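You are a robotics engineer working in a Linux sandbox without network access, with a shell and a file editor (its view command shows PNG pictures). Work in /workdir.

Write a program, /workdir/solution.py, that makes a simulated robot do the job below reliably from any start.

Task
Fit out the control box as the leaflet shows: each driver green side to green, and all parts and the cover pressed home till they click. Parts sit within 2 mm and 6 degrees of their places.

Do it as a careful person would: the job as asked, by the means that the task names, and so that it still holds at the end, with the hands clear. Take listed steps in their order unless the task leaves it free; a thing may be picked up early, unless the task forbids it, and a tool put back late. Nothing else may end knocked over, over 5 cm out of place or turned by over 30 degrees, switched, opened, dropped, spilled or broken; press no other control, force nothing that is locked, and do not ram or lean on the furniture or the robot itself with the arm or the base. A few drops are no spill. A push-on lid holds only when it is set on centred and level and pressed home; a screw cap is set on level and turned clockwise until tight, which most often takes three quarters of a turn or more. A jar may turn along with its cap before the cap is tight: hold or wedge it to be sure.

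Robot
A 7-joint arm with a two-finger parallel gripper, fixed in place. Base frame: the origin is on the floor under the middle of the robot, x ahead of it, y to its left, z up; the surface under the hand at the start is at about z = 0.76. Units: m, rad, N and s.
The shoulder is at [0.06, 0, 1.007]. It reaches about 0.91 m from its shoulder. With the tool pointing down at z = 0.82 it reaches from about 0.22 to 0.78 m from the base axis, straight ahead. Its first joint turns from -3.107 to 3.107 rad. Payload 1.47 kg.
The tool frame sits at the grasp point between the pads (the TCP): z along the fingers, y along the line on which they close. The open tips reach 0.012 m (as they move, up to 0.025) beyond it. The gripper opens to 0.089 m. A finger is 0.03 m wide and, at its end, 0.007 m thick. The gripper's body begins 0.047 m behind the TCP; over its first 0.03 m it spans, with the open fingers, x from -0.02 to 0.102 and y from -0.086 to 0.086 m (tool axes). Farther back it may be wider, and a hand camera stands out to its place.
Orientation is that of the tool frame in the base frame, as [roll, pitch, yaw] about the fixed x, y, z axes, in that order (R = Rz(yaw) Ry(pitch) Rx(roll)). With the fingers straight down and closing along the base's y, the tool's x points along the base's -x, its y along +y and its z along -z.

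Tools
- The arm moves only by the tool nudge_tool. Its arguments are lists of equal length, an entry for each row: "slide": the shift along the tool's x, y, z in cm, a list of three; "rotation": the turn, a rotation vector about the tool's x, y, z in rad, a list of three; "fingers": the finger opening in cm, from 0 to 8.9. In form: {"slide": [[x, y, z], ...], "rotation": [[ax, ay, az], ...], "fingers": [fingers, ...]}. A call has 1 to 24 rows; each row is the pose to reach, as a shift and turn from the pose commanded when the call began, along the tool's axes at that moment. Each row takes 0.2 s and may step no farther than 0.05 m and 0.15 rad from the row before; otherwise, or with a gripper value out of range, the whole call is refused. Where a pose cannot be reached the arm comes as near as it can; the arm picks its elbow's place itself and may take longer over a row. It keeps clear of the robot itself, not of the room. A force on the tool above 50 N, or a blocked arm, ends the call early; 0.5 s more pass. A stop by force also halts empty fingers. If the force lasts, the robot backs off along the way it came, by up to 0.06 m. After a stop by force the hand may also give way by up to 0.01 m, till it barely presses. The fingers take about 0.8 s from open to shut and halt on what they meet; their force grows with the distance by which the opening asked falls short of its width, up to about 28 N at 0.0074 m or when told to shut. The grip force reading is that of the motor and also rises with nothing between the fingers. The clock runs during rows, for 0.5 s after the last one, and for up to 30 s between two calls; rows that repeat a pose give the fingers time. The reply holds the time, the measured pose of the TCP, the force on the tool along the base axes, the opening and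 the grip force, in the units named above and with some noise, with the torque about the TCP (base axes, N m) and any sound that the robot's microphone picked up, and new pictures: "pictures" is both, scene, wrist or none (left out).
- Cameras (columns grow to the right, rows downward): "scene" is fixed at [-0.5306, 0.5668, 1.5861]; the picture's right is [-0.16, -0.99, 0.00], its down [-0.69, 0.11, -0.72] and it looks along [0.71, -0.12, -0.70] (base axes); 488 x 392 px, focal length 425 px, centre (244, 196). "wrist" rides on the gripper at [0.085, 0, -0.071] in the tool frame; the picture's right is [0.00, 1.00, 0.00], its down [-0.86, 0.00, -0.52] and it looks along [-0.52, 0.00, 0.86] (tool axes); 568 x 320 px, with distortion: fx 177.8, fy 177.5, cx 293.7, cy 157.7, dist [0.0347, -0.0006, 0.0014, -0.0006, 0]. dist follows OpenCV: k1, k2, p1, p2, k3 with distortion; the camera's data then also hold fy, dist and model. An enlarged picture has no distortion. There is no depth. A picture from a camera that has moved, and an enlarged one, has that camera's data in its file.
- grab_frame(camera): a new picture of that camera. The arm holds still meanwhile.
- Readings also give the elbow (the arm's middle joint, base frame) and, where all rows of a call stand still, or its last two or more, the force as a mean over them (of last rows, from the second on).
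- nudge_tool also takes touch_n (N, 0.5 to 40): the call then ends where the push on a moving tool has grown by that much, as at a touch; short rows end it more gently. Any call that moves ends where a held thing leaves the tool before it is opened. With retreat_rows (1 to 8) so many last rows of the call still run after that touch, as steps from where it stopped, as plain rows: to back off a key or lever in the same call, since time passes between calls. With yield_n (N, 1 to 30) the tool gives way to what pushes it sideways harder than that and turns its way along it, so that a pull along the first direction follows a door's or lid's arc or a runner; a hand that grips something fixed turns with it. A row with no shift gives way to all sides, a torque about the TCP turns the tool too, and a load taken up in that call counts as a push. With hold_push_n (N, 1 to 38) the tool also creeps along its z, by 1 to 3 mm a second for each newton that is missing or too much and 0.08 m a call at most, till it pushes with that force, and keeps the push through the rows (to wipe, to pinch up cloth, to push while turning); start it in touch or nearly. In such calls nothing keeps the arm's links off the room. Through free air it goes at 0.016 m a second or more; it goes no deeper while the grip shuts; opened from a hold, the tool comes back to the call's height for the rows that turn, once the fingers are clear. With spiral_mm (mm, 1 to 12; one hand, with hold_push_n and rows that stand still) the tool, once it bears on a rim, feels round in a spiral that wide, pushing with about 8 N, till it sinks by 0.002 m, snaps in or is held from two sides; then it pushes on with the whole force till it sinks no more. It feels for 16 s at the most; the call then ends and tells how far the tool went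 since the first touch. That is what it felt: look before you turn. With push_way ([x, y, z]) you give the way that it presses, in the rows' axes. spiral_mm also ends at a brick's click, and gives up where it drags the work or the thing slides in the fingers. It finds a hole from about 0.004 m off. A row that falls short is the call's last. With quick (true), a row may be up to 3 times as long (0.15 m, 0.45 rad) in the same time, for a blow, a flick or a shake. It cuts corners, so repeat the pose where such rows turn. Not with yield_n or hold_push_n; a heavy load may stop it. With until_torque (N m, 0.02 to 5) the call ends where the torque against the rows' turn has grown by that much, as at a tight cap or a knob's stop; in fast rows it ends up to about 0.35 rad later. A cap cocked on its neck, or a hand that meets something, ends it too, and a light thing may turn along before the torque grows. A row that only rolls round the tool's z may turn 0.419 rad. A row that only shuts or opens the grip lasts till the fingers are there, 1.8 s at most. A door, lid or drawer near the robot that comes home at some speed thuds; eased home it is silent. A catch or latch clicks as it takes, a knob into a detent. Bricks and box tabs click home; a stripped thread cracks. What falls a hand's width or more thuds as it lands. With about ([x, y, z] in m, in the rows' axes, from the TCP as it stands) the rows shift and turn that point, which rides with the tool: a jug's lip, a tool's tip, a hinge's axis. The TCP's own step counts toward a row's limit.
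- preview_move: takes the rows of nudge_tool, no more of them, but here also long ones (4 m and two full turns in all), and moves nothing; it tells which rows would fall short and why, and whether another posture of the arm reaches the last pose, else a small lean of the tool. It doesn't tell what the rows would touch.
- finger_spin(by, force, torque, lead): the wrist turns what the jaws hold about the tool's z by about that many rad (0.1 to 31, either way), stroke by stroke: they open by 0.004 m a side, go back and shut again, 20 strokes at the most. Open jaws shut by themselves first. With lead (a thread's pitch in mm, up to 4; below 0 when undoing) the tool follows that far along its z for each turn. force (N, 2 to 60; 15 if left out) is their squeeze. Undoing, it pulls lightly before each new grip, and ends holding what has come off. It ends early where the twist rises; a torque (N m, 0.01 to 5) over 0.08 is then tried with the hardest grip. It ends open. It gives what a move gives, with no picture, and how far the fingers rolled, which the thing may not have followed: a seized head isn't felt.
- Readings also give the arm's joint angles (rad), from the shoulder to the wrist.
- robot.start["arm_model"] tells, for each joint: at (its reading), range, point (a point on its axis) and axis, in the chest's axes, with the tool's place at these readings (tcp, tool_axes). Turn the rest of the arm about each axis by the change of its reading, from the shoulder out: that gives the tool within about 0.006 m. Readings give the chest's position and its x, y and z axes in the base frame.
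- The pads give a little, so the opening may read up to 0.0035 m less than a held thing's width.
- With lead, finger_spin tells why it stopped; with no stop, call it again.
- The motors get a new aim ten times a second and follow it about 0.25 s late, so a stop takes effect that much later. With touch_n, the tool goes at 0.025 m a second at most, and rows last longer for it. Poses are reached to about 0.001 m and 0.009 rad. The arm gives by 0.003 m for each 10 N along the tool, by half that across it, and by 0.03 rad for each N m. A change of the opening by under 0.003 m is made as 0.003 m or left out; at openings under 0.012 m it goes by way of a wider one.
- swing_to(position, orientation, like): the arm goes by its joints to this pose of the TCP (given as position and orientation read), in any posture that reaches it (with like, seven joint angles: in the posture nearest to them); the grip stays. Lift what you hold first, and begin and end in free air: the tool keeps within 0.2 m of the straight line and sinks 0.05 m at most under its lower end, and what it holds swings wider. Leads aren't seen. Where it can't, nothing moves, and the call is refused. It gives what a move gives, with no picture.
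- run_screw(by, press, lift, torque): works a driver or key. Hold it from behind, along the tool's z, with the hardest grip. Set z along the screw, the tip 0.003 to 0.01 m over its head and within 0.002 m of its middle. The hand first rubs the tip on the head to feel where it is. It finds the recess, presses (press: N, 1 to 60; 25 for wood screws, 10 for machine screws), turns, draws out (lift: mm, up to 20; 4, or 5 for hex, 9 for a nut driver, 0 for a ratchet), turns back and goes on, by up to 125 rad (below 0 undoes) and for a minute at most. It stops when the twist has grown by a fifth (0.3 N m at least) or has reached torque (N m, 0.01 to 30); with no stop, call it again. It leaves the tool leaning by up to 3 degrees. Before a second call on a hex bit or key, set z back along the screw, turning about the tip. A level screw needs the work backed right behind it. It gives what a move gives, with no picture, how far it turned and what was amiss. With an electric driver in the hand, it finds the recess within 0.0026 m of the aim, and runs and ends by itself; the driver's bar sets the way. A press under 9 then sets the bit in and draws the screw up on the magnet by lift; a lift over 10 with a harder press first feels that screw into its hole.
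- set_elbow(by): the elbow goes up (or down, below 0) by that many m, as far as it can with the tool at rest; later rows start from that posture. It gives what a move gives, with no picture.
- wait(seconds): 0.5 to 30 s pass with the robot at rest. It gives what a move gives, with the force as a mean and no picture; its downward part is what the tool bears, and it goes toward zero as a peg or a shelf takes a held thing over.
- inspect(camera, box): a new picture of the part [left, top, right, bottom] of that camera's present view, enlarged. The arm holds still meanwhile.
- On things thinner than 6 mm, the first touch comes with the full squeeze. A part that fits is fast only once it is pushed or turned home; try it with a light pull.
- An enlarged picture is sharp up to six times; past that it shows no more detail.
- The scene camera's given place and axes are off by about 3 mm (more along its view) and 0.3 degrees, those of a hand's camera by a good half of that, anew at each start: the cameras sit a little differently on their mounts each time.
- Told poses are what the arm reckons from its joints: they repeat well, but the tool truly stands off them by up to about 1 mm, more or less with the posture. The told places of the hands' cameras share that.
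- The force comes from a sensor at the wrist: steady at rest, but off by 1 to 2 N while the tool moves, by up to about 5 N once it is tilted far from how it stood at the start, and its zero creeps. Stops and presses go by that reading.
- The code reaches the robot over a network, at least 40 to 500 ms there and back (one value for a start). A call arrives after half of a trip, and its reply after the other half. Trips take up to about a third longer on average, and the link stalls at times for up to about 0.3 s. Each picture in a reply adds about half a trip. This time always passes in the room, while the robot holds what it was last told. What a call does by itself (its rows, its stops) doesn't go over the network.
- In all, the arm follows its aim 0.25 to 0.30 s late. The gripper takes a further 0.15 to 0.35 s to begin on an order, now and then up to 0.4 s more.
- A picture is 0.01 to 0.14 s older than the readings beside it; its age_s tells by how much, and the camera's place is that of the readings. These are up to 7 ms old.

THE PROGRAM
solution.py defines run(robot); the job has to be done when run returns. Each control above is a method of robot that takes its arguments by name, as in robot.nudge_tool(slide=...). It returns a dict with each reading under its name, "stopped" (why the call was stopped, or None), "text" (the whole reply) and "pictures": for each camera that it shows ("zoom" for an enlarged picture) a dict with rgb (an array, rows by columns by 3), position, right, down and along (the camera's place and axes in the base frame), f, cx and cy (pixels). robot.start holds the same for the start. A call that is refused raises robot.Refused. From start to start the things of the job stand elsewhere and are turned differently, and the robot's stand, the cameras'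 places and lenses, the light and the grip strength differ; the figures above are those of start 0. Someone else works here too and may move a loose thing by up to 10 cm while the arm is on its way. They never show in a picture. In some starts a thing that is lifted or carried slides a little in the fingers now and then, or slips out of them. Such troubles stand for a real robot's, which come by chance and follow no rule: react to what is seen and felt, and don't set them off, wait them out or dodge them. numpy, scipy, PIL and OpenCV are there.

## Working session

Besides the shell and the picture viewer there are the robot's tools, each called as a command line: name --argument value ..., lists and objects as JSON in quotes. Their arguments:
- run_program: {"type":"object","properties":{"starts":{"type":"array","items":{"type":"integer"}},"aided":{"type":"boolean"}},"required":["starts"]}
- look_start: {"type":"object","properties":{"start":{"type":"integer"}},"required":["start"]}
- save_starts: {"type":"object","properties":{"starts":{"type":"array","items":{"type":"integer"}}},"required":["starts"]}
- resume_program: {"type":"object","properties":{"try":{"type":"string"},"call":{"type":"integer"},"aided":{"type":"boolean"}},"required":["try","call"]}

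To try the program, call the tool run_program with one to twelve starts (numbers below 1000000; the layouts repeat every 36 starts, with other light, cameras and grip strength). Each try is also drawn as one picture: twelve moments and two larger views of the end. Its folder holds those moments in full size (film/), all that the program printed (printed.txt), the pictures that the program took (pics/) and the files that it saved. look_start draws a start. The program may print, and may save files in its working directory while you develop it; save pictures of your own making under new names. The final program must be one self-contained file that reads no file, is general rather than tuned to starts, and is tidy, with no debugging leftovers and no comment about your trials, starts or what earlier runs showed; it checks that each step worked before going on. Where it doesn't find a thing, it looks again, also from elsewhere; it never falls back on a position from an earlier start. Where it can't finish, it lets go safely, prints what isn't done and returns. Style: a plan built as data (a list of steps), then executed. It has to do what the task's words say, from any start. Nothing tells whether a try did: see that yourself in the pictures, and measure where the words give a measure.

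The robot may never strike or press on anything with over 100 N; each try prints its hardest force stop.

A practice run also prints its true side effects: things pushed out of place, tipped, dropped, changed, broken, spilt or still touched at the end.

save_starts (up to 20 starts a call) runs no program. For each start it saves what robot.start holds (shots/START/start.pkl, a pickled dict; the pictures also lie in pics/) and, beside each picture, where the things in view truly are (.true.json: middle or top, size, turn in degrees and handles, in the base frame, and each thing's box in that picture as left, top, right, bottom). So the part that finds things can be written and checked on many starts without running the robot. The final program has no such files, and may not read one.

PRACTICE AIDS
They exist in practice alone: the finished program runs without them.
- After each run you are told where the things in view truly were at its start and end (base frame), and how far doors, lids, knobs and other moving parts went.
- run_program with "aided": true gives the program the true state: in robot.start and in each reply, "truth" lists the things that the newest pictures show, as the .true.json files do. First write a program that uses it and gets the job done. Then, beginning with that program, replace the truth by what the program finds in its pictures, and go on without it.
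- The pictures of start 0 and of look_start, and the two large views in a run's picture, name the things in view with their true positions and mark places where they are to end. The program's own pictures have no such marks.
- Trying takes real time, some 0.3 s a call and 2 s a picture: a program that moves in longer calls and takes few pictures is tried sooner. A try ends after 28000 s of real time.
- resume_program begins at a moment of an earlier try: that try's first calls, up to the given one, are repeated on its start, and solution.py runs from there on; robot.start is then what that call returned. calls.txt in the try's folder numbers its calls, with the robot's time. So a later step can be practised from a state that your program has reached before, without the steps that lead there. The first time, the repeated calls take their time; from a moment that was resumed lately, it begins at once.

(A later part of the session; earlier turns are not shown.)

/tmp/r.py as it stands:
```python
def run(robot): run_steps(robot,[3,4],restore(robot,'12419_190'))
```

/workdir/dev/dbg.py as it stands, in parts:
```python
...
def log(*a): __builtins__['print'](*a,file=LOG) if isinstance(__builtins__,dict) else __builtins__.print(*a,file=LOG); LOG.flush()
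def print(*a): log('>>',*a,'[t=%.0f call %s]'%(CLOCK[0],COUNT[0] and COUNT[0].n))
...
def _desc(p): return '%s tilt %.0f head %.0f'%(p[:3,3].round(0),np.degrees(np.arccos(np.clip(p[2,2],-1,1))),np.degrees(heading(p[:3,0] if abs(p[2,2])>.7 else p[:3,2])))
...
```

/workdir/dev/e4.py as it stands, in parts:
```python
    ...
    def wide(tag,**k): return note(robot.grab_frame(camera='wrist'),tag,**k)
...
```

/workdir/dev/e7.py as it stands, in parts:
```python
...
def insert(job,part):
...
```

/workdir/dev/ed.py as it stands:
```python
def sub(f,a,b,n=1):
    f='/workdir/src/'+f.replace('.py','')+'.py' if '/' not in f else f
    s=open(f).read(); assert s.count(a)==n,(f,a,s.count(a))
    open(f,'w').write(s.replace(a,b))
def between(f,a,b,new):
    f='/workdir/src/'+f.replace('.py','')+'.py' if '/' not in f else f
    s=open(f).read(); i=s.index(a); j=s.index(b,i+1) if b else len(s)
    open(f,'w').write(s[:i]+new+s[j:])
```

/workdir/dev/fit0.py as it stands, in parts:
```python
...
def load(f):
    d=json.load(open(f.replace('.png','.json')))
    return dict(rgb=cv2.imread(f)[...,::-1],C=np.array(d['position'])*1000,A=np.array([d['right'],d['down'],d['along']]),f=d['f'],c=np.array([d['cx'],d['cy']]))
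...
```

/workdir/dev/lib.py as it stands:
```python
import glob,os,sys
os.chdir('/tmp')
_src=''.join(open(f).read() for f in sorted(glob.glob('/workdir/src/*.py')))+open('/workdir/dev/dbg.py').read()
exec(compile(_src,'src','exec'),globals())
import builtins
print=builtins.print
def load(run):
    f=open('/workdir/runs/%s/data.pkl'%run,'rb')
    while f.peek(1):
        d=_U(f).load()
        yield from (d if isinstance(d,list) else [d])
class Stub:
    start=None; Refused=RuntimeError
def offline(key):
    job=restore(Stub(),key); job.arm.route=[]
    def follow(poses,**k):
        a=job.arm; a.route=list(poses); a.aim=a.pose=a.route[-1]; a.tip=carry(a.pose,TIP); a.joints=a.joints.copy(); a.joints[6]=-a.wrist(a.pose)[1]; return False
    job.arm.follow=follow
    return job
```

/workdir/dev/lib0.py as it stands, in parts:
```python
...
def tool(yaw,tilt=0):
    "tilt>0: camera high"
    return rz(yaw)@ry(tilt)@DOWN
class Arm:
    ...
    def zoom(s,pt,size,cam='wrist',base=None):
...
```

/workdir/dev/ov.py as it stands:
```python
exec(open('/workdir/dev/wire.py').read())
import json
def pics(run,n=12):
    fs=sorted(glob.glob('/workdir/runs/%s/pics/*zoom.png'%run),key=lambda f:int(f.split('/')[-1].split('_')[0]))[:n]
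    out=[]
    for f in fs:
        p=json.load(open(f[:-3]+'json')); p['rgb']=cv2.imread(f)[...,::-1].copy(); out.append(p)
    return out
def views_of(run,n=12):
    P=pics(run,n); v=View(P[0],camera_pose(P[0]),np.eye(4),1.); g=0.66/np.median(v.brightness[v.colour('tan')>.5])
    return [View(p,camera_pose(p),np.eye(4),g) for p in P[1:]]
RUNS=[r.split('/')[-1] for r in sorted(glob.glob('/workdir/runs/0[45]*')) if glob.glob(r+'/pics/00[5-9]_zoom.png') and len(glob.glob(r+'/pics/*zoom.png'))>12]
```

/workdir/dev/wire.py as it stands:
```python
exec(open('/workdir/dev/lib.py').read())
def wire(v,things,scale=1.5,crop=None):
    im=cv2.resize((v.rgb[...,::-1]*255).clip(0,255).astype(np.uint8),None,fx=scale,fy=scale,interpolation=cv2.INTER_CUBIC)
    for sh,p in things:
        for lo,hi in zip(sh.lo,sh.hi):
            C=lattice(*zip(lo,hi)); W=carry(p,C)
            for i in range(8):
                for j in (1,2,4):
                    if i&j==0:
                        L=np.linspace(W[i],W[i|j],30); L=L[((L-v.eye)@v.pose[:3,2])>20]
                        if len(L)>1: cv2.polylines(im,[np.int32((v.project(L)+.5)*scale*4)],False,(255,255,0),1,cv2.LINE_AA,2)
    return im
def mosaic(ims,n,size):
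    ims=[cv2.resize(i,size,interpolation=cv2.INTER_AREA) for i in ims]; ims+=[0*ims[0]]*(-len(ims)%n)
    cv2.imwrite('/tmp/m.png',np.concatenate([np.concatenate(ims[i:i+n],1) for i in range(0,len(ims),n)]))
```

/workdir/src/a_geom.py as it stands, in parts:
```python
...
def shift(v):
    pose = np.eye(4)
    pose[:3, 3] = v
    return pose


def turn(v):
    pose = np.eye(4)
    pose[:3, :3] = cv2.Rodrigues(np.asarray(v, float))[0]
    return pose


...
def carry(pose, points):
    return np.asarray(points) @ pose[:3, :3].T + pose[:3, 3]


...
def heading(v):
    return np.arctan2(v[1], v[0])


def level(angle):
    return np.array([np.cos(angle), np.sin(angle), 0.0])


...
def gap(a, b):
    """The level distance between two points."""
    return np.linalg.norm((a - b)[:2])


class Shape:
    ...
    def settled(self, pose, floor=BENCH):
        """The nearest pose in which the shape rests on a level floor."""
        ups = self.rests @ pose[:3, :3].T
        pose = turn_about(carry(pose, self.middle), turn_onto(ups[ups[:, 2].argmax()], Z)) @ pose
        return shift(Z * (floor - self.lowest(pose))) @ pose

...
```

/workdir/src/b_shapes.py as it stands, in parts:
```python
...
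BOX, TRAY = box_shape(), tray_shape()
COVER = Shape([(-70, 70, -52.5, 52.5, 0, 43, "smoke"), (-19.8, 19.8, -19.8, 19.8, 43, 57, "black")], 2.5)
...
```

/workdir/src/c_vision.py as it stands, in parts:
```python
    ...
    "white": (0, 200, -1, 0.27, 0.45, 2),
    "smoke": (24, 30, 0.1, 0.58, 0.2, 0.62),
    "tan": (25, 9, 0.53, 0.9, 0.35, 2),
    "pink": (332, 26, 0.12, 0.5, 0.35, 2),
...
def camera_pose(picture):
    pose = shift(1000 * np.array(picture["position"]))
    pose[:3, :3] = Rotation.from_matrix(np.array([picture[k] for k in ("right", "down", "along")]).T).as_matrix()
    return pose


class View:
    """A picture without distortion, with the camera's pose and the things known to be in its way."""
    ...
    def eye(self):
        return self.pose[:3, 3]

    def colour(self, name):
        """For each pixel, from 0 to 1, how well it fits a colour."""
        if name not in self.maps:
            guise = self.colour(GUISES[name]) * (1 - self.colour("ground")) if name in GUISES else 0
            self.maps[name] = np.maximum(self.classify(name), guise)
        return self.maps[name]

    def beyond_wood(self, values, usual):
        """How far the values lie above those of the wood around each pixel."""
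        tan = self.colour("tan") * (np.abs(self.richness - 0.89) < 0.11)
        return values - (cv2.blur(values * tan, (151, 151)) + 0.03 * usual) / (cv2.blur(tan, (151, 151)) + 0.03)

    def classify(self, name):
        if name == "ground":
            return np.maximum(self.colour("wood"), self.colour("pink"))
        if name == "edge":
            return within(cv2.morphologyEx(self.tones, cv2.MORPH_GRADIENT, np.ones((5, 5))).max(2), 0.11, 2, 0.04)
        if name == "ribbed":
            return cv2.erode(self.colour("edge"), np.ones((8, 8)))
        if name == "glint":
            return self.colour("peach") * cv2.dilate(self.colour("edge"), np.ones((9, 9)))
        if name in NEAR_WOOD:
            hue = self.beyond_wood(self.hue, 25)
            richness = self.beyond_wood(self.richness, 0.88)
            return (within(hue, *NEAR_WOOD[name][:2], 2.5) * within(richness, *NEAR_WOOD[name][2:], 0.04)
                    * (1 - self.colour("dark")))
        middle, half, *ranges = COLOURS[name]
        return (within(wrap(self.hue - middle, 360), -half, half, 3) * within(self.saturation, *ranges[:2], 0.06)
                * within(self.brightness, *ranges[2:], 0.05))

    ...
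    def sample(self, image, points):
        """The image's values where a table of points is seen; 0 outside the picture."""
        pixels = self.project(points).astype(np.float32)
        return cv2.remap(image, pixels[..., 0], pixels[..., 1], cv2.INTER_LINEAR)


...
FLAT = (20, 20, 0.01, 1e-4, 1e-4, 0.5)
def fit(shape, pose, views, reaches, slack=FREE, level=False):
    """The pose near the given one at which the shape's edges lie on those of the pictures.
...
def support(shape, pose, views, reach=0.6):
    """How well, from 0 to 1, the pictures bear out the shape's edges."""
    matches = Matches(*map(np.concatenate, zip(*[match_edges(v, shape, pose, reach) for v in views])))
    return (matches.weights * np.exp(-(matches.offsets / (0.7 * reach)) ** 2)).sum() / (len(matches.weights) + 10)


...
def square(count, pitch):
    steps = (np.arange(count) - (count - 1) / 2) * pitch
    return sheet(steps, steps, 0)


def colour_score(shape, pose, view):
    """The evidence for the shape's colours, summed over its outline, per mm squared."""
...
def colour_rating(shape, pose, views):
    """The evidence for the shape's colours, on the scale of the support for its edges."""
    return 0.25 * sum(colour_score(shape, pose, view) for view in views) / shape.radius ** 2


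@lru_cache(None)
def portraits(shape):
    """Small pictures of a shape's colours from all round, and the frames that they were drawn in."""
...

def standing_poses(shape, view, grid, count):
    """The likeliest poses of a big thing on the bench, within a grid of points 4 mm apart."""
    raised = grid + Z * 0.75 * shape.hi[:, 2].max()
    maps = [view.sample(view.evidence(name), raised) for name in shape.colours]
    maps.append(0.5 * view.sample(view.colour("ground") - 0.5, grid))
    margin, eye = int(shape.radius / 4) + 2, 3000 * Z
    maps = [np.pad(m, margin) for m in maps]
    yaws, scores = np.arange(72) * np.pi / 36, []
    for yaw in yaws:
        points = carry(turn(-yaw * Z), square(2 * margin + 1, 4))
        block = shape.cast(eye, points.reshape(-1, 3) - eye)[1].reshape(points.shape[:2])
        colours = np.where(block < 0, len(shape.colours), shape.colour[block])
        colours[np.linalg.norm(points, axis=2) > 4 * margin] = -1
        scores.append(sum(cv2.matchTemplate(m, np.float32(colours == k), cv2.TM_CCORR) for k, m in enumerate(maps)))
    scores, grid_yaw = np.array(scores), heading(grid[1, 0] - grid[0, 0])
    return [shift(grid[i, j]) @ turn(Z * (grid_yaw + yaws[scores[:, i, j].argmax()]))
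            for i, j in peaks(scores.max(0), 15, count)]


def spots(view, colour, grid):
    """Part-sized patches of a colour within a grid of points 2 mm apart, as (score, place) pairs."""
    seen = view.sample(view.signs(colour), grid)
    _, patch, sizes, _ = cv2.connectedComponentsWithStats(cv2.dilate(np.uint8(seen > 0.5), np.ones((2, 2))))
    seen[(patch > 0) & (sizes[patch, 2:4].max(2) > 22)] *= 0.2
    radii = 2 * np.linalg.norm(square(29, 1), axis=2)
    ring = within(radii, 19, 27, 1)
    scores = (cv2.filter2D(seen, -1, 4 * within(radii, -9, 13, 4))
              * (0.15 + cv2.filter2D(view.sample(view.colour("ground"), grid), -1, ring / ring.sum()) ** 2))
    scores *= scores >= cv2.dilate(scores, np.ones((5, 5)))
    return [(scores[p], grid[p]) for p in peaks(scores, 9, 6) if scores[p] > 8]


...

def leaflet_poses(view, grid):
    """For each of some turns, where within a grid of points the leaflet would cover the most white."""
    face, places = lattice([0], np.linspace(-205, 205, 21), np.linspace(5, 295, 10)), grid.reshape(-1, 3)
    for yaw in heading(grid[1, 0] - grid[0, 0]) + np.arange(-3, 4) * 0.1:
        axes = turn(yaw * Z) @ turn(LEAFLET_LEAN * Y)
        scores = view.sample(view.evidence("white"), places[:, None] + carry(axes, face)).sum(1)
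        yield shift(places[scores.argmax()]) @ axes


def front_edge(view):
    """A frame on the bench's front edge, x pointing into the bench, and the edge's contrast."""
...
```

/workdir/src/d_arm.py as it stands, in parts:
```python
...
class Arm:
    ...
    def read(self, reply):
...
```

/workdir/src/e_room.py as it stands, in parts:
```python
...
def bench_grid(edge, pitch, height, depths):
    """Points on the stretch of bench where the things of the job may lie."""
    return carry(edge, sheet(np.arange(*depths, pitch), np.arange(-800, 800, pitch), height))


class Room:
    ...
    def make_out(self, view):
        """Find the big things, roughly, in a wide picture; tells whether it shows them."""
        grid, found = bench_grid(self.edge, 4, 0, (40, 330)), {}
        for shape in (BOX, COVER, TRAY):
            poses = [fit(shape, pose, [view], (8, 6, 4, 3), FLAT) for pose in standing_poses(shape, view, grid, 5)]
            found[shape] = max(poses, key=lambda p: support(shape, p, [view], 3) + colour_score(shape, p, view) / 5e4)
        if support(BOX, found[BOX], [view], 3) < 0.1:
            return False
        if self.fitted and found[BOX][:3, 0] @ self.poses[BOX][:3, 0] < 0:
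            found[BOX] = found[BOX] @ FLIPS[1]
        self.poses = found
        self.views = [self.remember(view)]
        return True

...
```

View /tmp/m.png

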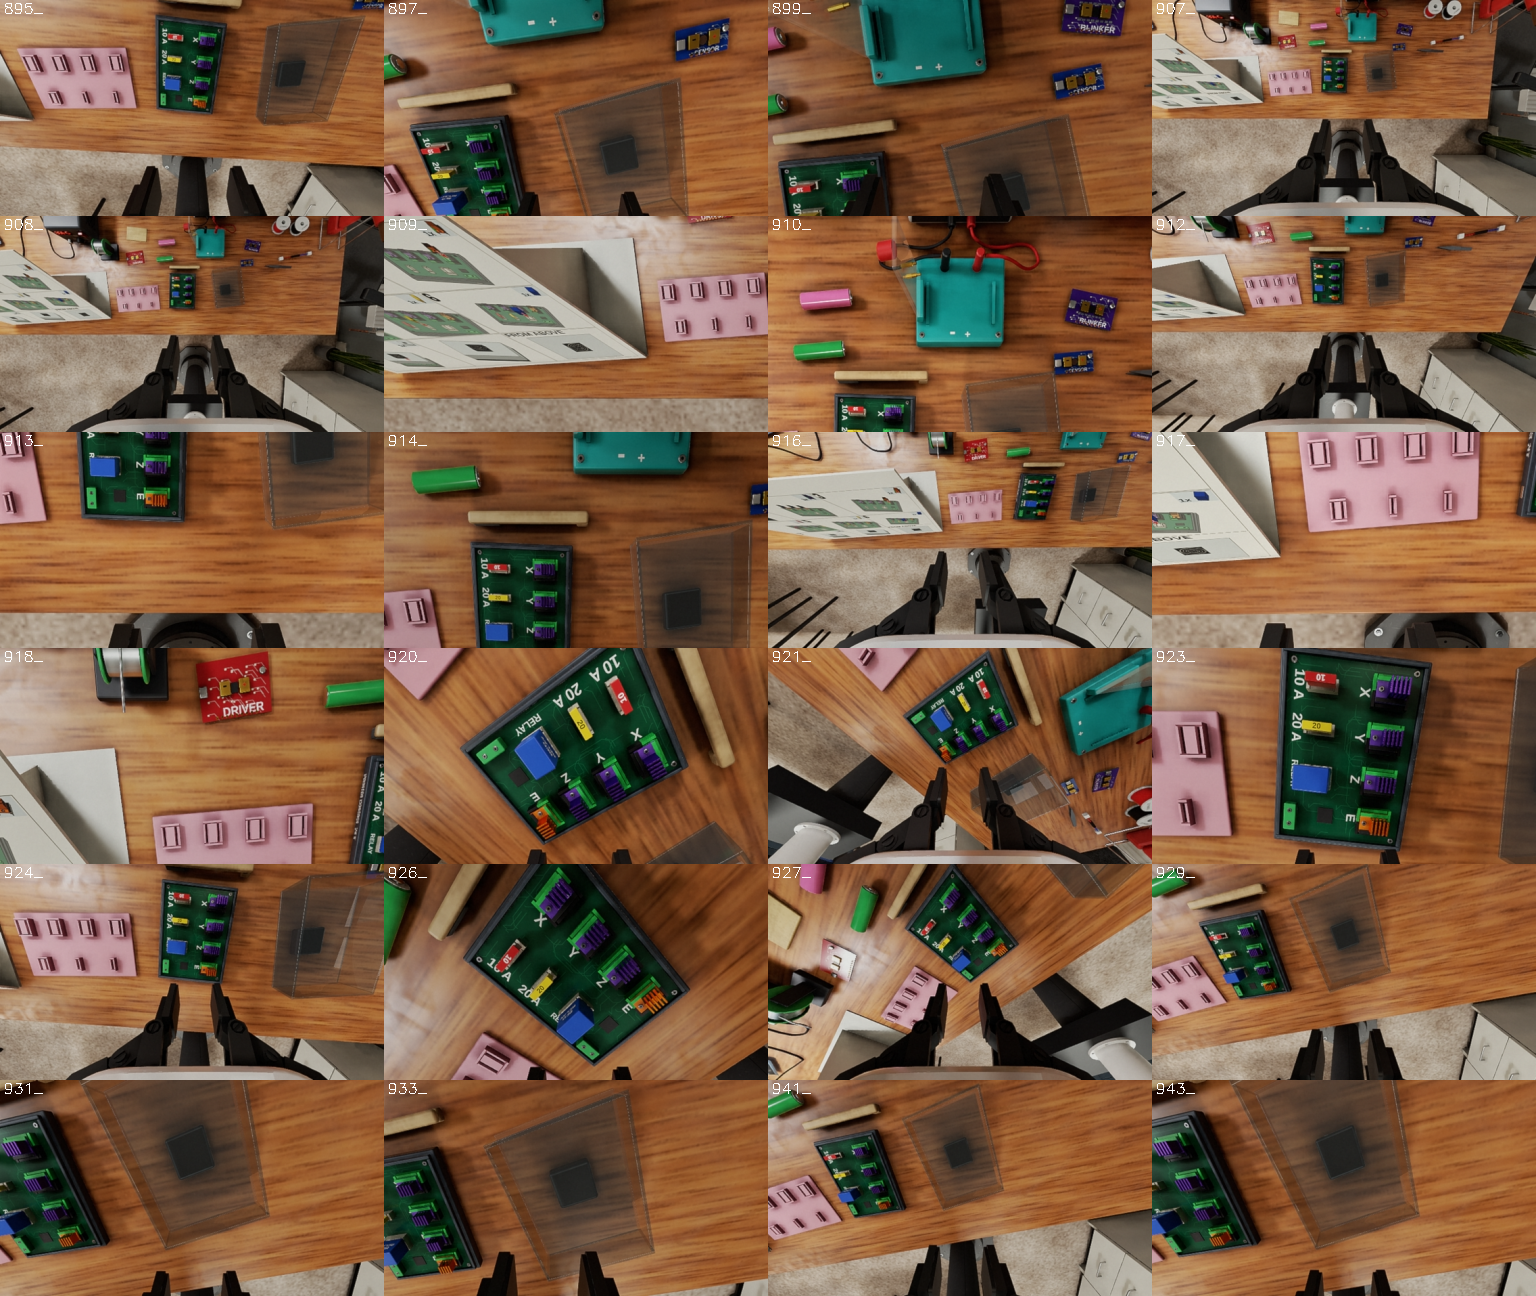

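```bash
cd /workdir
cp -r src old/src_ctx12; cat > /tmp/t1.py <<'E'
exec(open('/workdir/dev/ov.py').read())
V=views_of('061_start240',6)
for v in V[:3:2]:
    edge,c=front_edge(v); print(edge[:3,3].round(0),c)
    grid=bench_grid(edge,4,0,(40,330))
    P=standing_poses(COVER,v,grid,8)
    for p in P:
        q=fit(COVER,p,[v],(8,6,4,3),FLAT)
        print(p[:3,3].round(0),q[:3,3].round(0),round(np.degrees(heading(q[:3,0]))),'sup %.2f col %.2f'%(support(COVER,q,[v],3),colour_score(COVER,q,v)/5e4))
im=wire(v,[(COVER,fit(COVER,p,[v],(8,6,4,3),FLAT)) for p in P[:5]],2)
m=[cv2.resize(np.uint8(255*np.dstack([v.colour(n)]*3)),im.shape[1::-1]) for n in ('smoke','black','ground')]
mosaic([im]+m,2,(768,432))
E
python /tmp/t1.py
```

```text
[492.  -9. 760.] 0.19666156
[ 569. -646.  760.] [ 570. -640.  760.] 93 sup 0.10 col 0.04
[ 633. -651.  760.] [ 631. -647.  760.] 180 sup 0.11 col 0.08
[ 538. -581.  760.] [ 534. -579.  760.] 131 sup 0.07 col -0.04
[ 520. -709.  760.] [ 518. -713.  760.] -146 sup 0.07 col 0.18
[ 698. -604.  760.] [ 694. -600.  760.] 180 sup 0.04 col -0.05
[ 634. -587.  760.] [ 635. -592.  760.] -161 sup 0.06 col -0.05
[632. 437. 760.] [631. 438. 760.] -146 sup 0.06 col 0.03
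[ 583. -750.  760.] [ 578. -750.  760.] -82 sup 0.07 col 0.11
[492.  -9. 760.] 0.19050908
[ 573. -650.  760.] [ 572. -652.  760.] -107 sup 0.08 col 0.06
[ 637. -651.  760.] [ 632. -647.  760.] 0 sup 0.14 col 0.07
[ 620. -719.  760.] [ 623. -723.  760.] -33 sup 0.07 col 0.12
[ 520. -713.  760.] [ 521. -716.  760.] -156 sup 0.07 col 0.16
[ 702. -604.  760.] [ 700. -603.  760.] -177 sup 0.05 col -0.05
[640. 437. 760.] [642. 439. 760.] 26 sup 0.06 col 0.05
[ 546. -586.  760.] [ 547. -578.  760.] -19 sup 0.06 col -0.09
[ 766. -605.  760.] [ 765. -603.  760.] 0 sup 0.03 col -0.06
```

View /tmp/m.png

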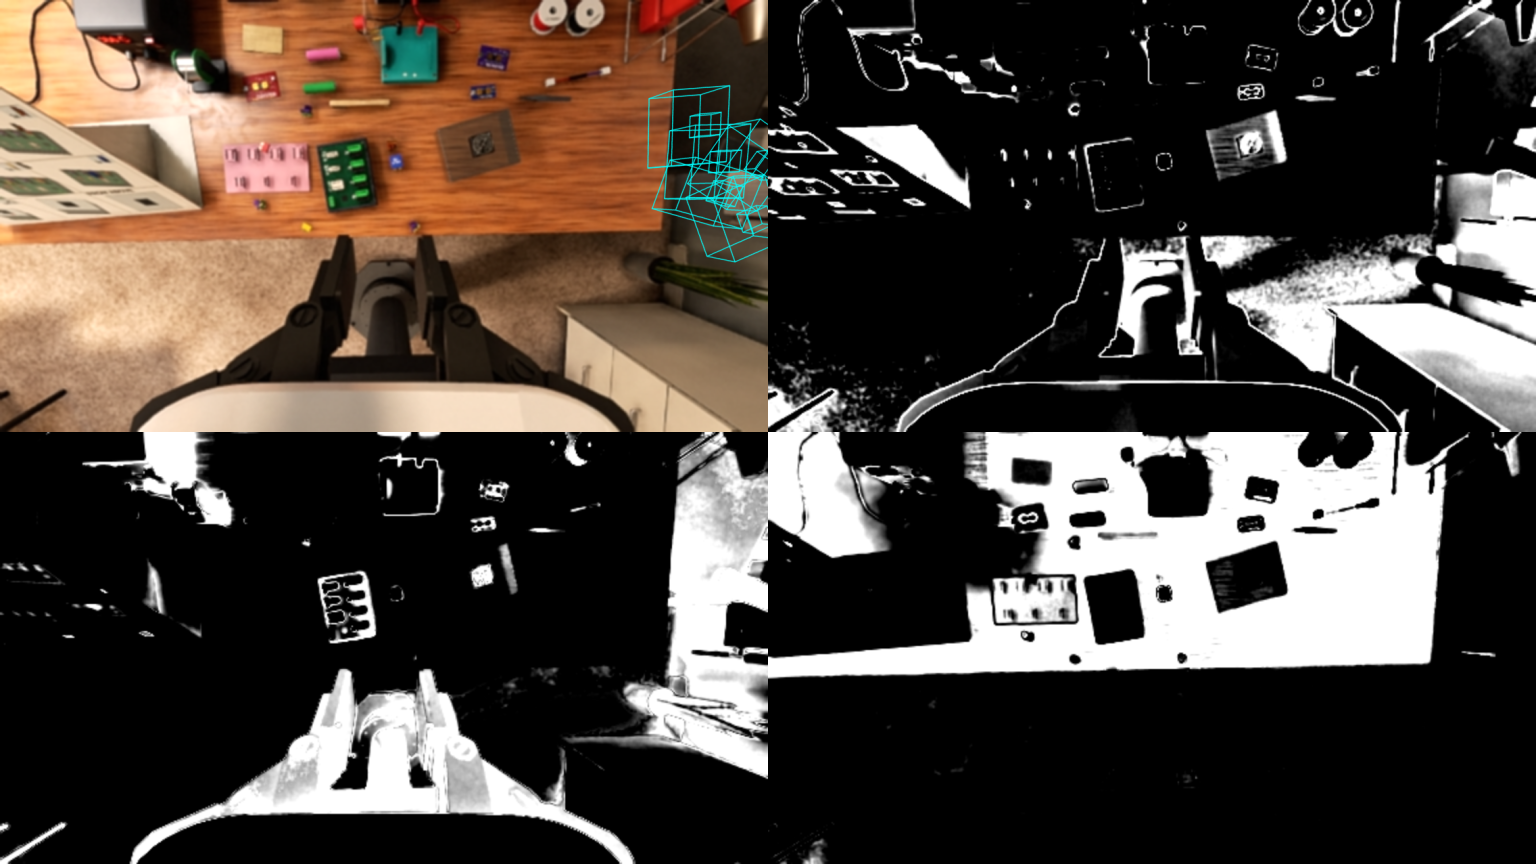

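```bash
cd /workdir && cat > dev/cov.py <<'E'
exec(open('/workdir/dev/ov.py').read())
import re as _re, pickle as _pk
def cases():
    out=[]
    for r in sorted(glob.glob('/workdir/runs/0[3456]*')):
        run=r.split('/')[-1]
        if not os.path.exists(r+'/log.txt') or len(glob.glob(r+'/pics/*zoom.png'))<12: continue
        t=open(r+'/log.txt').read()
        if not t.startswith('>> look the bench'): continue
        m=_re.search(r'edge \[(.*?)\] cover \[(.*?)\] box \[(.*?)\]',t)
        if not m: continue
        e,c,b=[np.array(g.split(),float) for g in m.groups()]
        if run=='061_start240': c=np.array([672,-190,760.])
        P=pics(run,8); wide=[p for p in P if p['f']<260 and p['position'][2]>1.2]
        if not wide: continue
        p=wide[-1]; v=View(p,camera_pose(p),np.eye(4),1.); g=0.66/np.median(v.brightness[v.colour('tan')>.5])
        out.append((run,p,g,c,b))
    return out
if not os.path.exists('/tmp/cases.pkl'): _pk.dump(cases(),open('/tmp/cases.pkl','wb'))
CASES=_pk.load(open('/tmp/cases.pkl','rb'))
E
cat > /tmp/t2.py <<'E'
exec(open('/workdir/dev/cov.py').read())
print(len(CASES))
R=[]
for run,p,g,c,b in CASES:
    v=View(p,camera_pose(p),np.eye(4),g)
    pts=c+30*Z+np.array([[r*level(a) for a in np.arange(24)*np.pi/12] for r in (38,42,46)])
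    R.append([np.median(v.sample(m,pts)) for m in (v.hue,v.saturation,v.brightness,v.beyond_wood(v.richness,.88))]+[v.sample(v.colour(n),pts).mean() for n in ('smoke','ground')])
R=np.array(R); print(np.percentile(R,[0,5,25,50,75,95,100],axis=0))
for k in np.argsort(R[:,4])[:8]: print(CASES[k][0],R[k])
E
python /tmp/t2.py
```

```text
84
[[23.94  0.28  0.3  -0.4   0.22  0.  ]
 [25.29  0.39  0.34 -0.38  0.67  0.  ]
 [26.85  0.47  0.37 -0.3   0.95  0.  ]
 [28.05  0.49  0.39 -0.28  0.99  0.  ]
 [29.38  0.51  0.4  -0.27  1.    0.  ]
 [30.46  0.56  0.44 -0.25  1.    0.01]
 [34.68  0.61  0.48 -0.21  1.    0.14]]
061_start240 [29.34  0.61  0.39 -0.22  0.22  0.05]
037_start41 [28.68  0.58  0.44 -0.21  0.53  0.14]
061_start222 [29.01  0.57  0.35 -0.27  0.61  0.  ]
038_start40 [29.64  0.55  0.38 -0.26  0.66  0.  ]
039_start40 [29.55  0.56  0.38 -0.26  0.67  0.01]
037_start46 [28.44  0.56  0.36 -0.26  0.68  0.  ]
042_start40 [29.58  0.55  0.38 -0.26  0.7   0.01]
052_start162 [29.51  0.55  0.41 -0.25  0.73  0.03]
```

```bash
cd /workdir && python - <<'E'
import sys; sys.path.insert(0,'dev')
from ed import *
sub('c_vision','''    "smoke": (24, 30, 0.1, 0.58, 0.2, 0.62),
''','''    "dusky": (24, 30, 0.1, 0.7, 0.2, 0.62),
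''')
sub('c_vision','''        if name == "edge":
''','''        if name == "smoke":
            return self.colour("dusky") * (1 - self.colour("wood"))
        if name == "edge":
''')
sub('c_vision','''@lru_cache(None)
def portraits''','''def standing_rating(shape, pose, view):
    """How well a wide picture shows a big thing, with the bench all round it."""
    outline = view.outline(shape, pose)
    around = cv2.dilate(outline, np.ones((13, 13))) > outline
    return (support(shape, pose, [view], 3) + colour_score(shape, pose, view) / 5e4
            + 0.4 * view.colour("ground")[around].sum() / (around.sum() + 1))


@lru_cache(None)
def portraits''')
sub('e_room','''max(poses, key=lambda p: support(shape, p, [view], 3) + colour_score(shape, p, view) / 5e4)''','''max(poses, key=lambda pose: standing_rating(shape, pose, view))''')
E
cat > /tmp/t3.py <<'E'
exec(open('/workdir/dev/cov.py').read())
import sys
W=float(sys.argv[1])
src=open('/workdir/src/c_vision.py').read(); i=src.index('def standing_poses'); j=src.index('def spots')
exec(src[i:j].replace('0.5 * view.sample(view.colour("ground") - 0.5','W * view.sample(view.colour("ground") - 0.5'))
out={k:[] for k in 'CBT'}
for run,p,g,c,b in CASES:
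    v=View(p,camera_pose(p),np.eye(4),g); edge,_=front_edge(v); grid=bench_grid(edge,4,0,(40,330))
    for key,sh,t in (('C',COVER,c),('B',BOX,b),('T',TRAY,None)):
        P=[fit(sh,q,[v],(8,6,4,3),FLAT) for q in standing_poses(sh,v,grid,5)]
        S=np.array([standing_rating(sh,q,v) for q in P])
        if t is None: t=P[np.argmax([support(sh,q,[v],3)+colour_score(sh,q,v)/5e4 for q in P])][:3,3]
        d=np.array([gap(q[:3,3],t) for q in P])
        good=S[d<14].max() if (d<14).any() else -1; bad=S[d>=14].max()
        out[key].append((good-bad,good,int(np.argmax(d<14)) if (d<14).any() else 9,run,d[S.argmax()]))
for k,o in out.items():
    print(k,'ranks',np.bincount([x[2] for x in o])); [print('  %.2f %.2f %d %s %.0f'%x) for x in sorted(o)[:5]]
E
(python /tmp/t3.py 0.5 > /tmp/o1 &  python /tmp/t3.py 1.5 > /tmp/o2; wait); cat /tmp/o1 /tmp/o2
```

```text
C ranks [83  0  0  0  0  0  0  0  0  1]
  -1.26 -1.00 9 056_start63 445
  0.46 1.07 0 041_start44 4
  0.50 0.84 0 041_start55 4
  0.52 0.84 0 038_start55 5
  0.52 0.88 0 048_start117 5
B ranks [83  0  0  0  0  0  0  0  0  1]
  -1.34 -1.00 9 056_start63 569
  0.06 0.48 0 050_start108 9
  0.06 0.48 0 052_start108 9
  0.16 0.56 0 037_start0 2
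  0.27 0.71 0 060_start99 6
T ranks [83  1]
  0.03 0.22 1 056_start63 0
  0.05 0.48 0 052_start108 0
  0.05 0.48 0 050_start108 0
  0.13 0.55 0 037_start0 0
  0.21 0.51 0 037_start46 0
C ranks [83  0  0  0  0  0  0  0  0  1]
  -1.24 -1.00 9 056_start63 783
  0.37 0.94 0 045_start57 4
  0.37 0.96 0 052_start166 5
  0.38 0.95 0 061_start238 4
  0.40 0.99 0 045_start58 3
B ranks [83  0  0  0  0  0  0  0  0  1]
  -1.34 -1.00 9 056_start63 569
  0.05 0.48 0 052_start108 9
  0.05 0.48 0 050_start108 9
  0.16 0.56 0 037_start0 2
  0.27 0.71 0 060_start99 6
T ranks [83  1]
  -0.03 0.41 0 052_start108 732
  -0.02 0.41 0 050_start108 731
  0.04 0.22 1 056_start63 0
  0.11 0.63 0 043_start23 0
  0.12 0.54 0 037_start0 0
```

```bash
cd /workdir && cat > /tmp/t4.py <<'E'
exec(open('/workdir/dev/cov.py').read())
ims=[]
for run,p,g,c,b in CASES:
    if run not in ('052_start108','037_start0'): continue
    v=View(p,camera_pose(p),np.eye(4),g); edge,_=front_edge(v); grid=bench_grid(edge,4,0,(40,330)); print(edge[:3,3],v.eye,b)
    T=[]
    for sh in (BOX,TRAY):
        P=[fit(sh,q,[v],(8,6,4,3),FLAT) for q in standing_poses(sh,v,grid,5)]
        for q in P: print(q[:3,3].round(0),'%.2f sup %.2f col %.2f'%(standing_rating(sh,q,v),support(sh,q,[v],3),colour_score(sh,q,v)/5e4))
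        P.sort(key=lambda q:-standing_rating(sh,q,v)); T+=[(sh,q) for q in P[:2]]
    ims+=[wire(v,T,2),cv2.resize(np.uint8(255*np.dstack([v.colour('ground')]*3)),(1136,640))]
mosaic(ims,2,(768,432))
E
python /tmp/t4.py
```

```text
[277.19 277.19 760.  ] [ 590.8    0.5 1278.1] [481. 289. 760.]
[480. 291. 760.] 0.56 sup 0.21 col 0.11
[964.   4. 760.] 0.40 sup 0.02 col -0.02
[973. -79. 760.] 0.35 sup 0.00 col 0.00
[ 960. -153.  760.] 0.29 sup 0.04 col -0.01
[1018.  -34.  760.] 0.00 sup 0.00 col 0.00
[320. 448. 760.] 0.55 sup 0.19 col 0.22
[367. 401. 760.] 0.34 sup 0.10 col 0.07
[278. 489. 760.] 0.41 sup 0.11 col 0.12
[274. 401. 760.] 0.26 sup 0.03 col -0.05
[970. -37. 760.] 0.40 sup 0.00 col 0.00
[284.86 275.08 760.  ] [ 591.1    1.1 1277.4] [482. 289. 760.]
[487. 282. 760.] 0.48 sup 0.17 col 0.05
[966. -21. 760.] 0.42 sup 0.02 col 0.00
[ 968. -108.  760.] 0.42 sup 0.12 col -0.00
[951.  55. 760.] 0.37 sup 0.01 col -0.04
[1015.  -60.  760.] 0.00 sup 0.00 col 0.00
[329. 438. 760.] 0.48 sup 0.17 col 0.16
[377. 392. 760.] 0.29 sup 0.09 col 0.05
[970. -37. 760.] 0.40 sup 0.01 col 0.00
[963.  45. 760.] 0.43 sup 0.04 col -0.01
[301. 364. 760.] 0.16 sup 0.03 col -0.09
```

View /tmp/m.png

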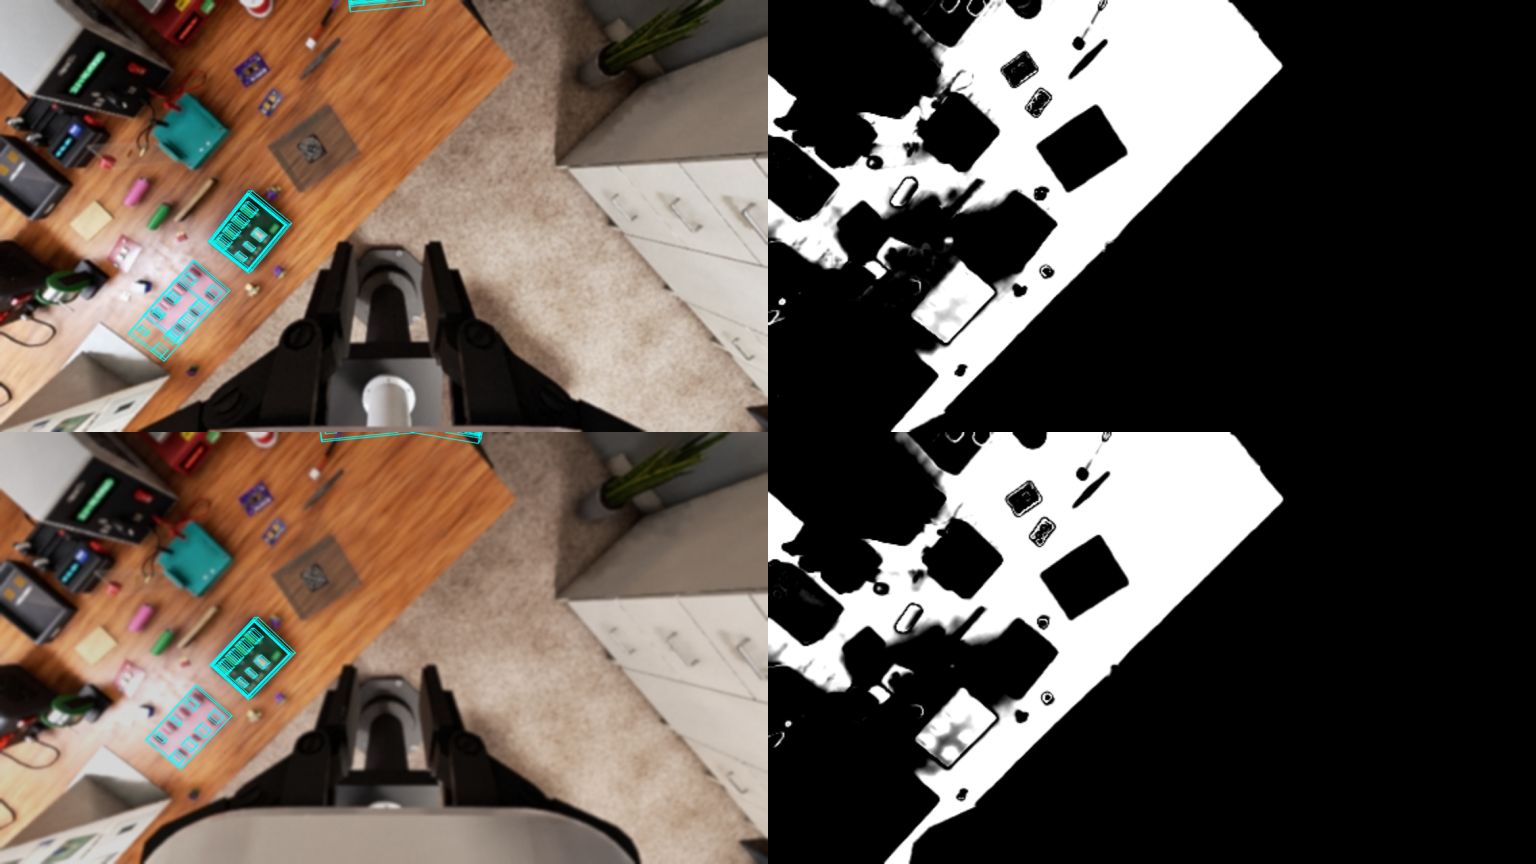

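```bash
cd /workdir && python - <<'E'
import sys; sys.path.insert(0,'dev')
from ed import *
sub('c_vision','''    return (support(shape, pose, [view], 3) + colour_score(shape, pose, view) / 5e4
            + 0.4 * view.colour("ground")[around].sum() / (around.sum() + 1))
''','''    return ((support(shape, pose, [view], 3) + colour_score(shape, pose, view) / 5e4)
            * (0.5 + view.colour("ground")[around].sum() / (around.sum() + 1)))
''')
E
python /tmp/t3.py 0.5; cat dev/r.py dev/drop.py; ls ck | grep 36140 | tail -12; grep -n "" runs/061_start219/calls.txt | sed -n 812,830p
```

```text
C ranks [83  0  0  0  0  0  0  0  0  1]
  -1.12 -1.00 9 056_start63 445
  0.59 0.73 0 052_start108 4
  0.59 0.73 0 050_start108 4
  0.60 0.77 0 037_start46 5
  0.62 0.73 0 037_start41 3
B ranks [83  0  0  0  0  0  0  0  0  1]
  -1.14 -1.00 9 056_start63 569
  0.11 0.26 0 052_start108 9
  0.12 0.26 0 050_start108 9
  0.29 0.48 0 060_start99 6
  0.32 0.35 0 037_start0 2
T ranks [83  1]
  0.02 0.02 1 056_start63 0
  0.13 0.34 0 037_start0 0
  0.17 0.29 0 052_start108 0
  0.17 0.26 0 037_start46 0
  0.17 0.29 0 050_start108 0
def run(robot):
    job=Job(Counter(robot)); job.arm.grip(32)
    V=[]; lk=Arm.look
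    def look(self,*a,**k):
        v=lk(self,*a,**k); V.append(v); return v
    Arm.look=look
    try: job.room.overview()
    except Exception: log(traceback.format_exc())
    log('edge',job.room.edge[:3,3].round(0),[p[:3,3].round(0) for p in job.room.poses.values()],'cpu',time.process_time(),job.arm.joints,len(SKIN))
    log([(t['name'],t['centre']) for t in TRUTH['t'] if t['name'] in('test cradle','control box','fan cover','antistatic holder')])
    _keep(dict(kind='views',views=V[-3:],edge=job.room.edge,poses=job.room.poses,over=job.room.overhangs))
_hob=Job.hold_over_box
def _h(self):
    seat=_hob(self)
    if OFFS:
        self.room.travel(self.tool_over(seat,[*OFFS.pop(0),50])); o=self.arm.opening; self.arm.grip(55); self.arm.opening=o; self.mishaps=0
        raise Trouble('test drop')
    return seat
Job.hold_over_box=_h
def run(robot): run_steps(robot,[9,10],restore(robot,KEY))
36140_516_6.pkl
36140_571_6.pkl
36140_651_7.pkl
36140_730_8.pkl
36140_812_9.pkl
36140_828_9.pkl
36140_861_9.pkl
36140_873_9.pkl
36140_885_9.pkl
36140_918_9.pkl
36140_951_9.pkl
36140_963_9.pkl
812:812 1834.6 s inspect
813:813 1839.0 s nudge_tool
814:814 1839.3 s inspect
815:815 1842.7 s nudge_tool
816:816 1843.0 s inspect
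817:817 1846.2 s nudge_tool
818:818 1846.6 s inspect
819:819 1850.1 s nudge_tool
820:820 1852.3 s nudge_tool
821:821 1856.6 s nudge_tool
822:822 1859.1 s nudge_tool
823:823 1860.9 s nudge_tool
824:824 1864.3 s nudge_tool
825:825 1866.0 s nudge_tool
826:826 1867.9 s nudge_tool
827:827 1870.2 s nudge_tool
828:828 1872.2 s nudge_tool
829:829 1875.3 s nudge_tool
830:830 1875.7 s inspect
```

```bash
cd /workdir && python - <<'E'
import glob,re
n=0
for f in sorted(glob.glob('runs/0*/log.txt')):
    t=open(f).read()
    if 'put on the cover' not in t: continue
    s=t[t.index('put on the cover'):]; n+=1
    if 'left the tool' in s or "don't hold" in s or 'test drop' in s:
        print(f); 
        for l in s.split('\n'):
            if re.search('located|STOP.*left|>>  |GAVE',l): print('     ',l[:150])
print(n)
E
```

```text
runs/028_start11/log.txt
        located [ 579. -102.  760.] tilt 0 head -76 ([0.58, -0.103, 0.789], -76.0) sup 0.47 pic 68
           STOP stopped in row 7: the held thing left the tool; the commanded pose is  [] tip [580. -80. 872.] F [ 0.8  1.2 -0.5] w 16.8
      >>   stopped in row 7: the held thing left the tool [t=1899 call 921]
        located [ 539. -107.  760.] tilt 0 head 123 ([0.54, -0.108, 0.789], -56.0) sup 0.42 pic 69
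runs/033_start12/log.txt
        located [ 587. -290.  760.] tilt 0 head 139 ([0.586, -0.29, 0.789], -41.0) sup 0.45 pic 0
      >>   test drop [t=1127 call 542]
        located [607. -53. 776.] tilt 0 head 90 ([0.607, -0.053, 0.807], -90.0) sup 0.37 pic 2
      >>   test drop [t=1167 call 562]
        located [595. -42. 781.] tilt 16 head 90 ([0.588, -0.038, 0.81], -91.0) sup 0.41 pic 4
      >>   test drop [t=1210 call 582]
        located [622. -90. 785.] tilt 24 head 78 ([0.633, -0.094, 0.813], -102.0) sup 0.38 pic 6
      >>   test drop [t=1252 call 601]
        located [582.   1. 791.] tilt 21 head 91 ([0.574, 0.007, 0.819], -89.0) sup 0.36 pic 8
      >>   test drop [t=1296 call 620]
        located [ 598. -155.  778.] tilt 16 head 80 ([0.597, -0.163, 0.808], -100.0) sup 0.44 pic 10
runs/039_start42/log.txt
        located [ 493. -154.  760.] tilt 0 head 80 ([0.492, -0.154, 0.789], 80.0) sup 0.39 pic 63
           STOP stopped in row 4: the held thing left the tool; the commanded pose is  [] tip [ 493. -154.  822.] F [-0.01 -0.13  0.54] w 28.299999999999997
      >>   stopped in row 4: the held thing left the tool [t=1664 call 867]
        located [ 492. -154.  760.] tilt 0 head 80 ([0.491, -0.154, 0.789], 80.0) sup 0.39 pic 64
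runs/039_start43/log.txt
        located [ 535. -276.  760.] tilt 0 head 84 ([0.535, -0.276, 0.789], 84.0) sup 0.46 pic 69
           STOP stopped in row 9: the held thing left the tool; the commanded pose is  [] tip [ 569. -189.  853.] F [ 0.3 -0.5  1.4] w 5.2
      >>   stopped in row 9: the held thing left the tool [t=1546 call 816]
        located [ 572. -234.  759.] tilt 1 head 99 ([0.571, -0.234, 0.789], 99.0) sup 0.49 pic 70
runs/039_start47/log.txt
        located [ 579. -102.  760.] tilt 0 head -76 ([0.58, -0.103, 0.789], -76.0) sup 0.52 pic 57
           STOP stopped in row 7: the held thing left the tool; the commanded pose is  [] tip [580. -77. 848.] F [-0.2  0.6 -1.1] w 5.5
      >>   stopped in row 7: the held thing left the tool [t=1388 call 708]
        located [580. -92. 760.] tilt 0 head 111 ([0.581, -0.092, 0.789], -70.0) sup 0.54 pic 58
runs/045_start60/log.txt
        located [ 672. -190.  760.] tilt 0 head -76 ([0.672, -0.189, 0.789], -75.0) sup 0.48 pic 51
           STOP stopped in row 9: the held thing left the tool; the commanded pose is  [] tip [649. -67. 856.] F [-0.1 -0.4 -0.1] w 29.7
      >>   stopped in row 9: the held thing left the tool [t=1423 call 732]
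        located [ 657. -108.  760.] tilt 0 head 133 ([0.656, -0.108, 0.789], -47.0) sup 0.51 pic 52
runs/061_start219/log.txt
        located [ 613. -121.  760.] tilt 0 head 17 ([0.613, -0.121, 0.789], -163.0) sup 0.47 pic 55
           STOP stopped in row 10: the held thing left the tool; the commanded pose is [] tip [671.  42. 877.] F [0.7 0.5 0.6] w 6.8
      >>   stopped in row 10: the held thing left the tool [t=1864 call 824]
      >>   the box or its cover is not where it was seen [t=1883 call 834]
        located [ 678. -128.  760.] tilt 0 head 8 None sup 0.17 pic 56
      >>   the fingers don't hold it as they should [t=1952 call 871]
        located [ 678. -128.  760.] tilt 0 head 7 None sup 0.18 pic 57
      >>   the fingers don't hold it as they should [t=1982 call 883]
      >>   the box or its cover is not where it was seen [t=1998 call 891]
      >>   the box or its cover is not where it was seen [t=2053 call 924]
        located [ 678. -128.  760.] tilt 0 head 8 None sup 0.18 pic 58
      >>   the fingers don't hold it as they should [t=2123 call 961]
      >>   the box or its cover is not where it was seen [t=2140 call 969]
      >> GAVE UP [t=2182 call 996]
80
```

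```bash
cd /workdir && python - <<'E'
import glob,re,numpy as np
tot=0;runs=0;sl=0;rows=[]
for f in sorted(glob.glob('runs/0[3456]*/log.txt')):
    t=open(f).read()
    if not t.startswith('>> look the bench') or 'fit the X' not in t: continue
    runs+=1; L=t.split('\n'); k=0; edge=None
    for i,l in enumerate(L):
        m=re.search(r'edge \[(.*?)\]',l)
        if m: edge=np.array(m.group(1).split(),float)[:2]
        m=re.search(r'STOP.*left the tool.*?(\[.*?\]) tip \[(.*?)\]',l)
        if m:
            k+=1; tip=np.array(m.group(2).split(),float); u=edge/np.linalg.norm(edge)
            for l2 in L[i+1:i+12]:
                m2=re.search(r'examine \[.*?\] ([\d.]+) \[(.*?)\]',l2)
                if m2 and float(m2.group(1))>.25:
                    p=np.array(m2.group(2).split(),float); rows.append((tip[2]-760,(tip[:2]-edge)@u,np.linalg.norm(p[:2]-tip[:2]),(p[:2]-tip[:2])@u)); break
    tot+=k; sl+=k>0
print(runs,sl,tot,len(rows)); R=np.array(rows)
for lo,hi in ((0,12),(12,22),(22,32),(32,50),(50,70),(70,200)):
    r=R[(R[:,0]>=lo)&(R[:,0]<hi)]
    if len(r): print(lo,hi,len(r),np.sort(r[:,2]).round(0))
E
```

```text
66 32 98 92
0 12 3 [35. 35. 36.]
12 22 8 [  3.   3.   5.   9.  12.  18.  18. 419.]
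22 32 12 [ 2.  6.  8. 13. 18. 21. 25. 31. 33. 52. 54. 64.]
32 50 25 [ 19.  22.  27.  32.  36.  37.  39.  39.  44.  48.  52.  57.  57.  57.
  59.  60.  64.  65.  67.  69.  76.  77.  80.  96. 163.]
50 70 24 [ 20.  23.  26.  29.  33.  35.  38.  46.  47.  48.  50.  55.  57.  59.
  68.  73.  75.  78.  79.  84.  91. 104. 121. 138.]
70 200 20 [ 15.  18.  21.  23.  29.  39.  41.  42.  47.  53.  61.  61.  64.  80.
  94.  95.  98. 100. 114. 144.]
```

```bash
cd /workdir && python - <<'E'
import sys; sys.path.insert(0,'dev')
from ed import *
sub('c_vision','''def leaflet_poses(''','''def tumbled_poses(views, near):
    """Poses of the cover as it may lie on its back, or stand on one of its walls, near a point."""
    found = []
    for roll in (np.pi * X, np.pi / 2 * X, np.pi / 2 * Y):
        lying = COVER.settled(turn(roll) @ shift(-COVER.middle))
        poses = [shift(place * [1, 1, 0]) @ turn(yaw * Z) @ lying
                 for place, yaw in product(near + square(7, 14).reshape(-1, 3), np.arange(24) * np.pi / 12)]
        poses.sort(key=lambda pose: -colour_rating(COVER, pose, views))
        found += [fit(COVER, pose, views, (12, 9, 6, 4, 3), FLAT, level=True) for pose in poses[:8]]
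    return [fit(COVER, pose, views, (4, 3, 2, 1.5, 1), (5, 5, 2, 0.02, 0.02, 0.2), level=True) for pose in found]


def leaflet_poses(''')
E
cat > /tmp/t5.py <<'E'
exec(open('/workdir/dev/wire.py').read())
ims=[]
for run in ['061_start219','033_start12','061_start222','061_start232','061_start238','060_start27','060_start13','052_start108','052_start150','052_start162']:
    for d in load(run):
        if d['kind']!='locate' or d['shape'] is not COVER: continue
        V=d['views']; p=d['result']; t=time.process_time()
        P=tumbled_poses(V[1:],carry(p,COVER.middle)); S=np.array([support(COVER,q,V[1:],1.5) for q in P])
        print(run,'wide %.2f close %.2f'%(support(COVER,p,V[:1],2),support(COVER,p,V[1:],1.5)),S.reshape(3,-1).max(1),_desc(P[S.argmax()]),'cpu %.1f'%(time.process_time()-t))
        if run=='061_start219': ims+=[wire(v,[(COVER,P[S.argmax()])]) for v in V]
mosaic(ims[:6],3,(512,288))
E
python /tmp/t5.py
```

```text
061_start219 wide 0.57 close 0.47 [0.27 0.18 0.22] [ 612. -127.  817.] tilt 180 head 17 cpu 4.6
061_start219 wide 0.19 close 0.16 [0.41 0.18 0.17] [ 678. -124.  818.] tilt 180 head 8 cpu 4.5
061_start219 wide 0.15 close 0.16 [0.4  0.17 0.17] [ 678. -124.  817.] tilt 180 head 8 cpu 4.4
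061_start219 wide 0.17 close 0.16 [0.39 0.18 0.16] [ 678. -124.  817.] tilt 180 head 8 cpu 4.7
033_start12 wide 0.54 close 0.45 [0.21 0.15 0.1 ] [ 595. -291.  817.] tilt 180 head 139 cpu 4.8
033_start12 wide 0.37 close 0.37 [0.47 0.19 0.21] [608. -53. 819.] tilt 180 head 90 cpu 4.8
033_start12 wide 0.30 close 0.39 [0.24 0.13 0.13] [589. -42. 817.] tilt 180 head -94 cpu 4.7
033_start12 wide 0.33 close 0.39 [0.21 0.15 0.14] [623. -95. 817.] tilt 180 head -92 cpu 4.0
033_start12 wide 0.30 close 0.36 [0.2  0.15 0.18] [589.  -7. 817.] tilt 180 head 176 cpu 3.7
033_start12 wide 0.43 close 0.43 [0.22 0.14 0.2 ] [ 596. -157.  816.] tilt 180 head -99 cpu 3.8
061_start222 wide 0.59 close 0.50 [0.22 0.14 0.17] [ 486. -158.  817.] tilt 180 head -100 cpu 3.8
061_start232 wide 0.56 close 0.48 [0.25 0.17 0.1 ] [ 554. -224.  818.] tilt 180 head 96 cpu 3.8
061_start238 wide 0.52 close 0.41 [0.26 0.18 0.09] [ 592. -337.  818.] tilt 180 head -84 cpu 3.7
060_start27 wide 0.51 close 0.42 [0.27 0.17 0.15] [574.  -0. 817.] tilt 180 head -51 cpu 3.8
060_start13 wide 0.46 close 0.35 [0.21 0.2  0.29] [ 591. -314.  830.] tilt 90 head -111 cpu 4.0
052_start108 wide 0.45 close 0.35 [0.21 0.14 0.27] [670. 162. 830.] tilt 90 head -57 cpu 4.7
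052_start150 wide 0.53 close 0.42 [0.19 0.1  0.1 ] [ 499. -149.  817.] tilt 180 head 80 cpu 4.8
052_start162 wide 0.55 close 0.46 [0.27 0.15 0.09] [ 534. -240.  818.] tilt 180 head -71 cpu 4.5
```

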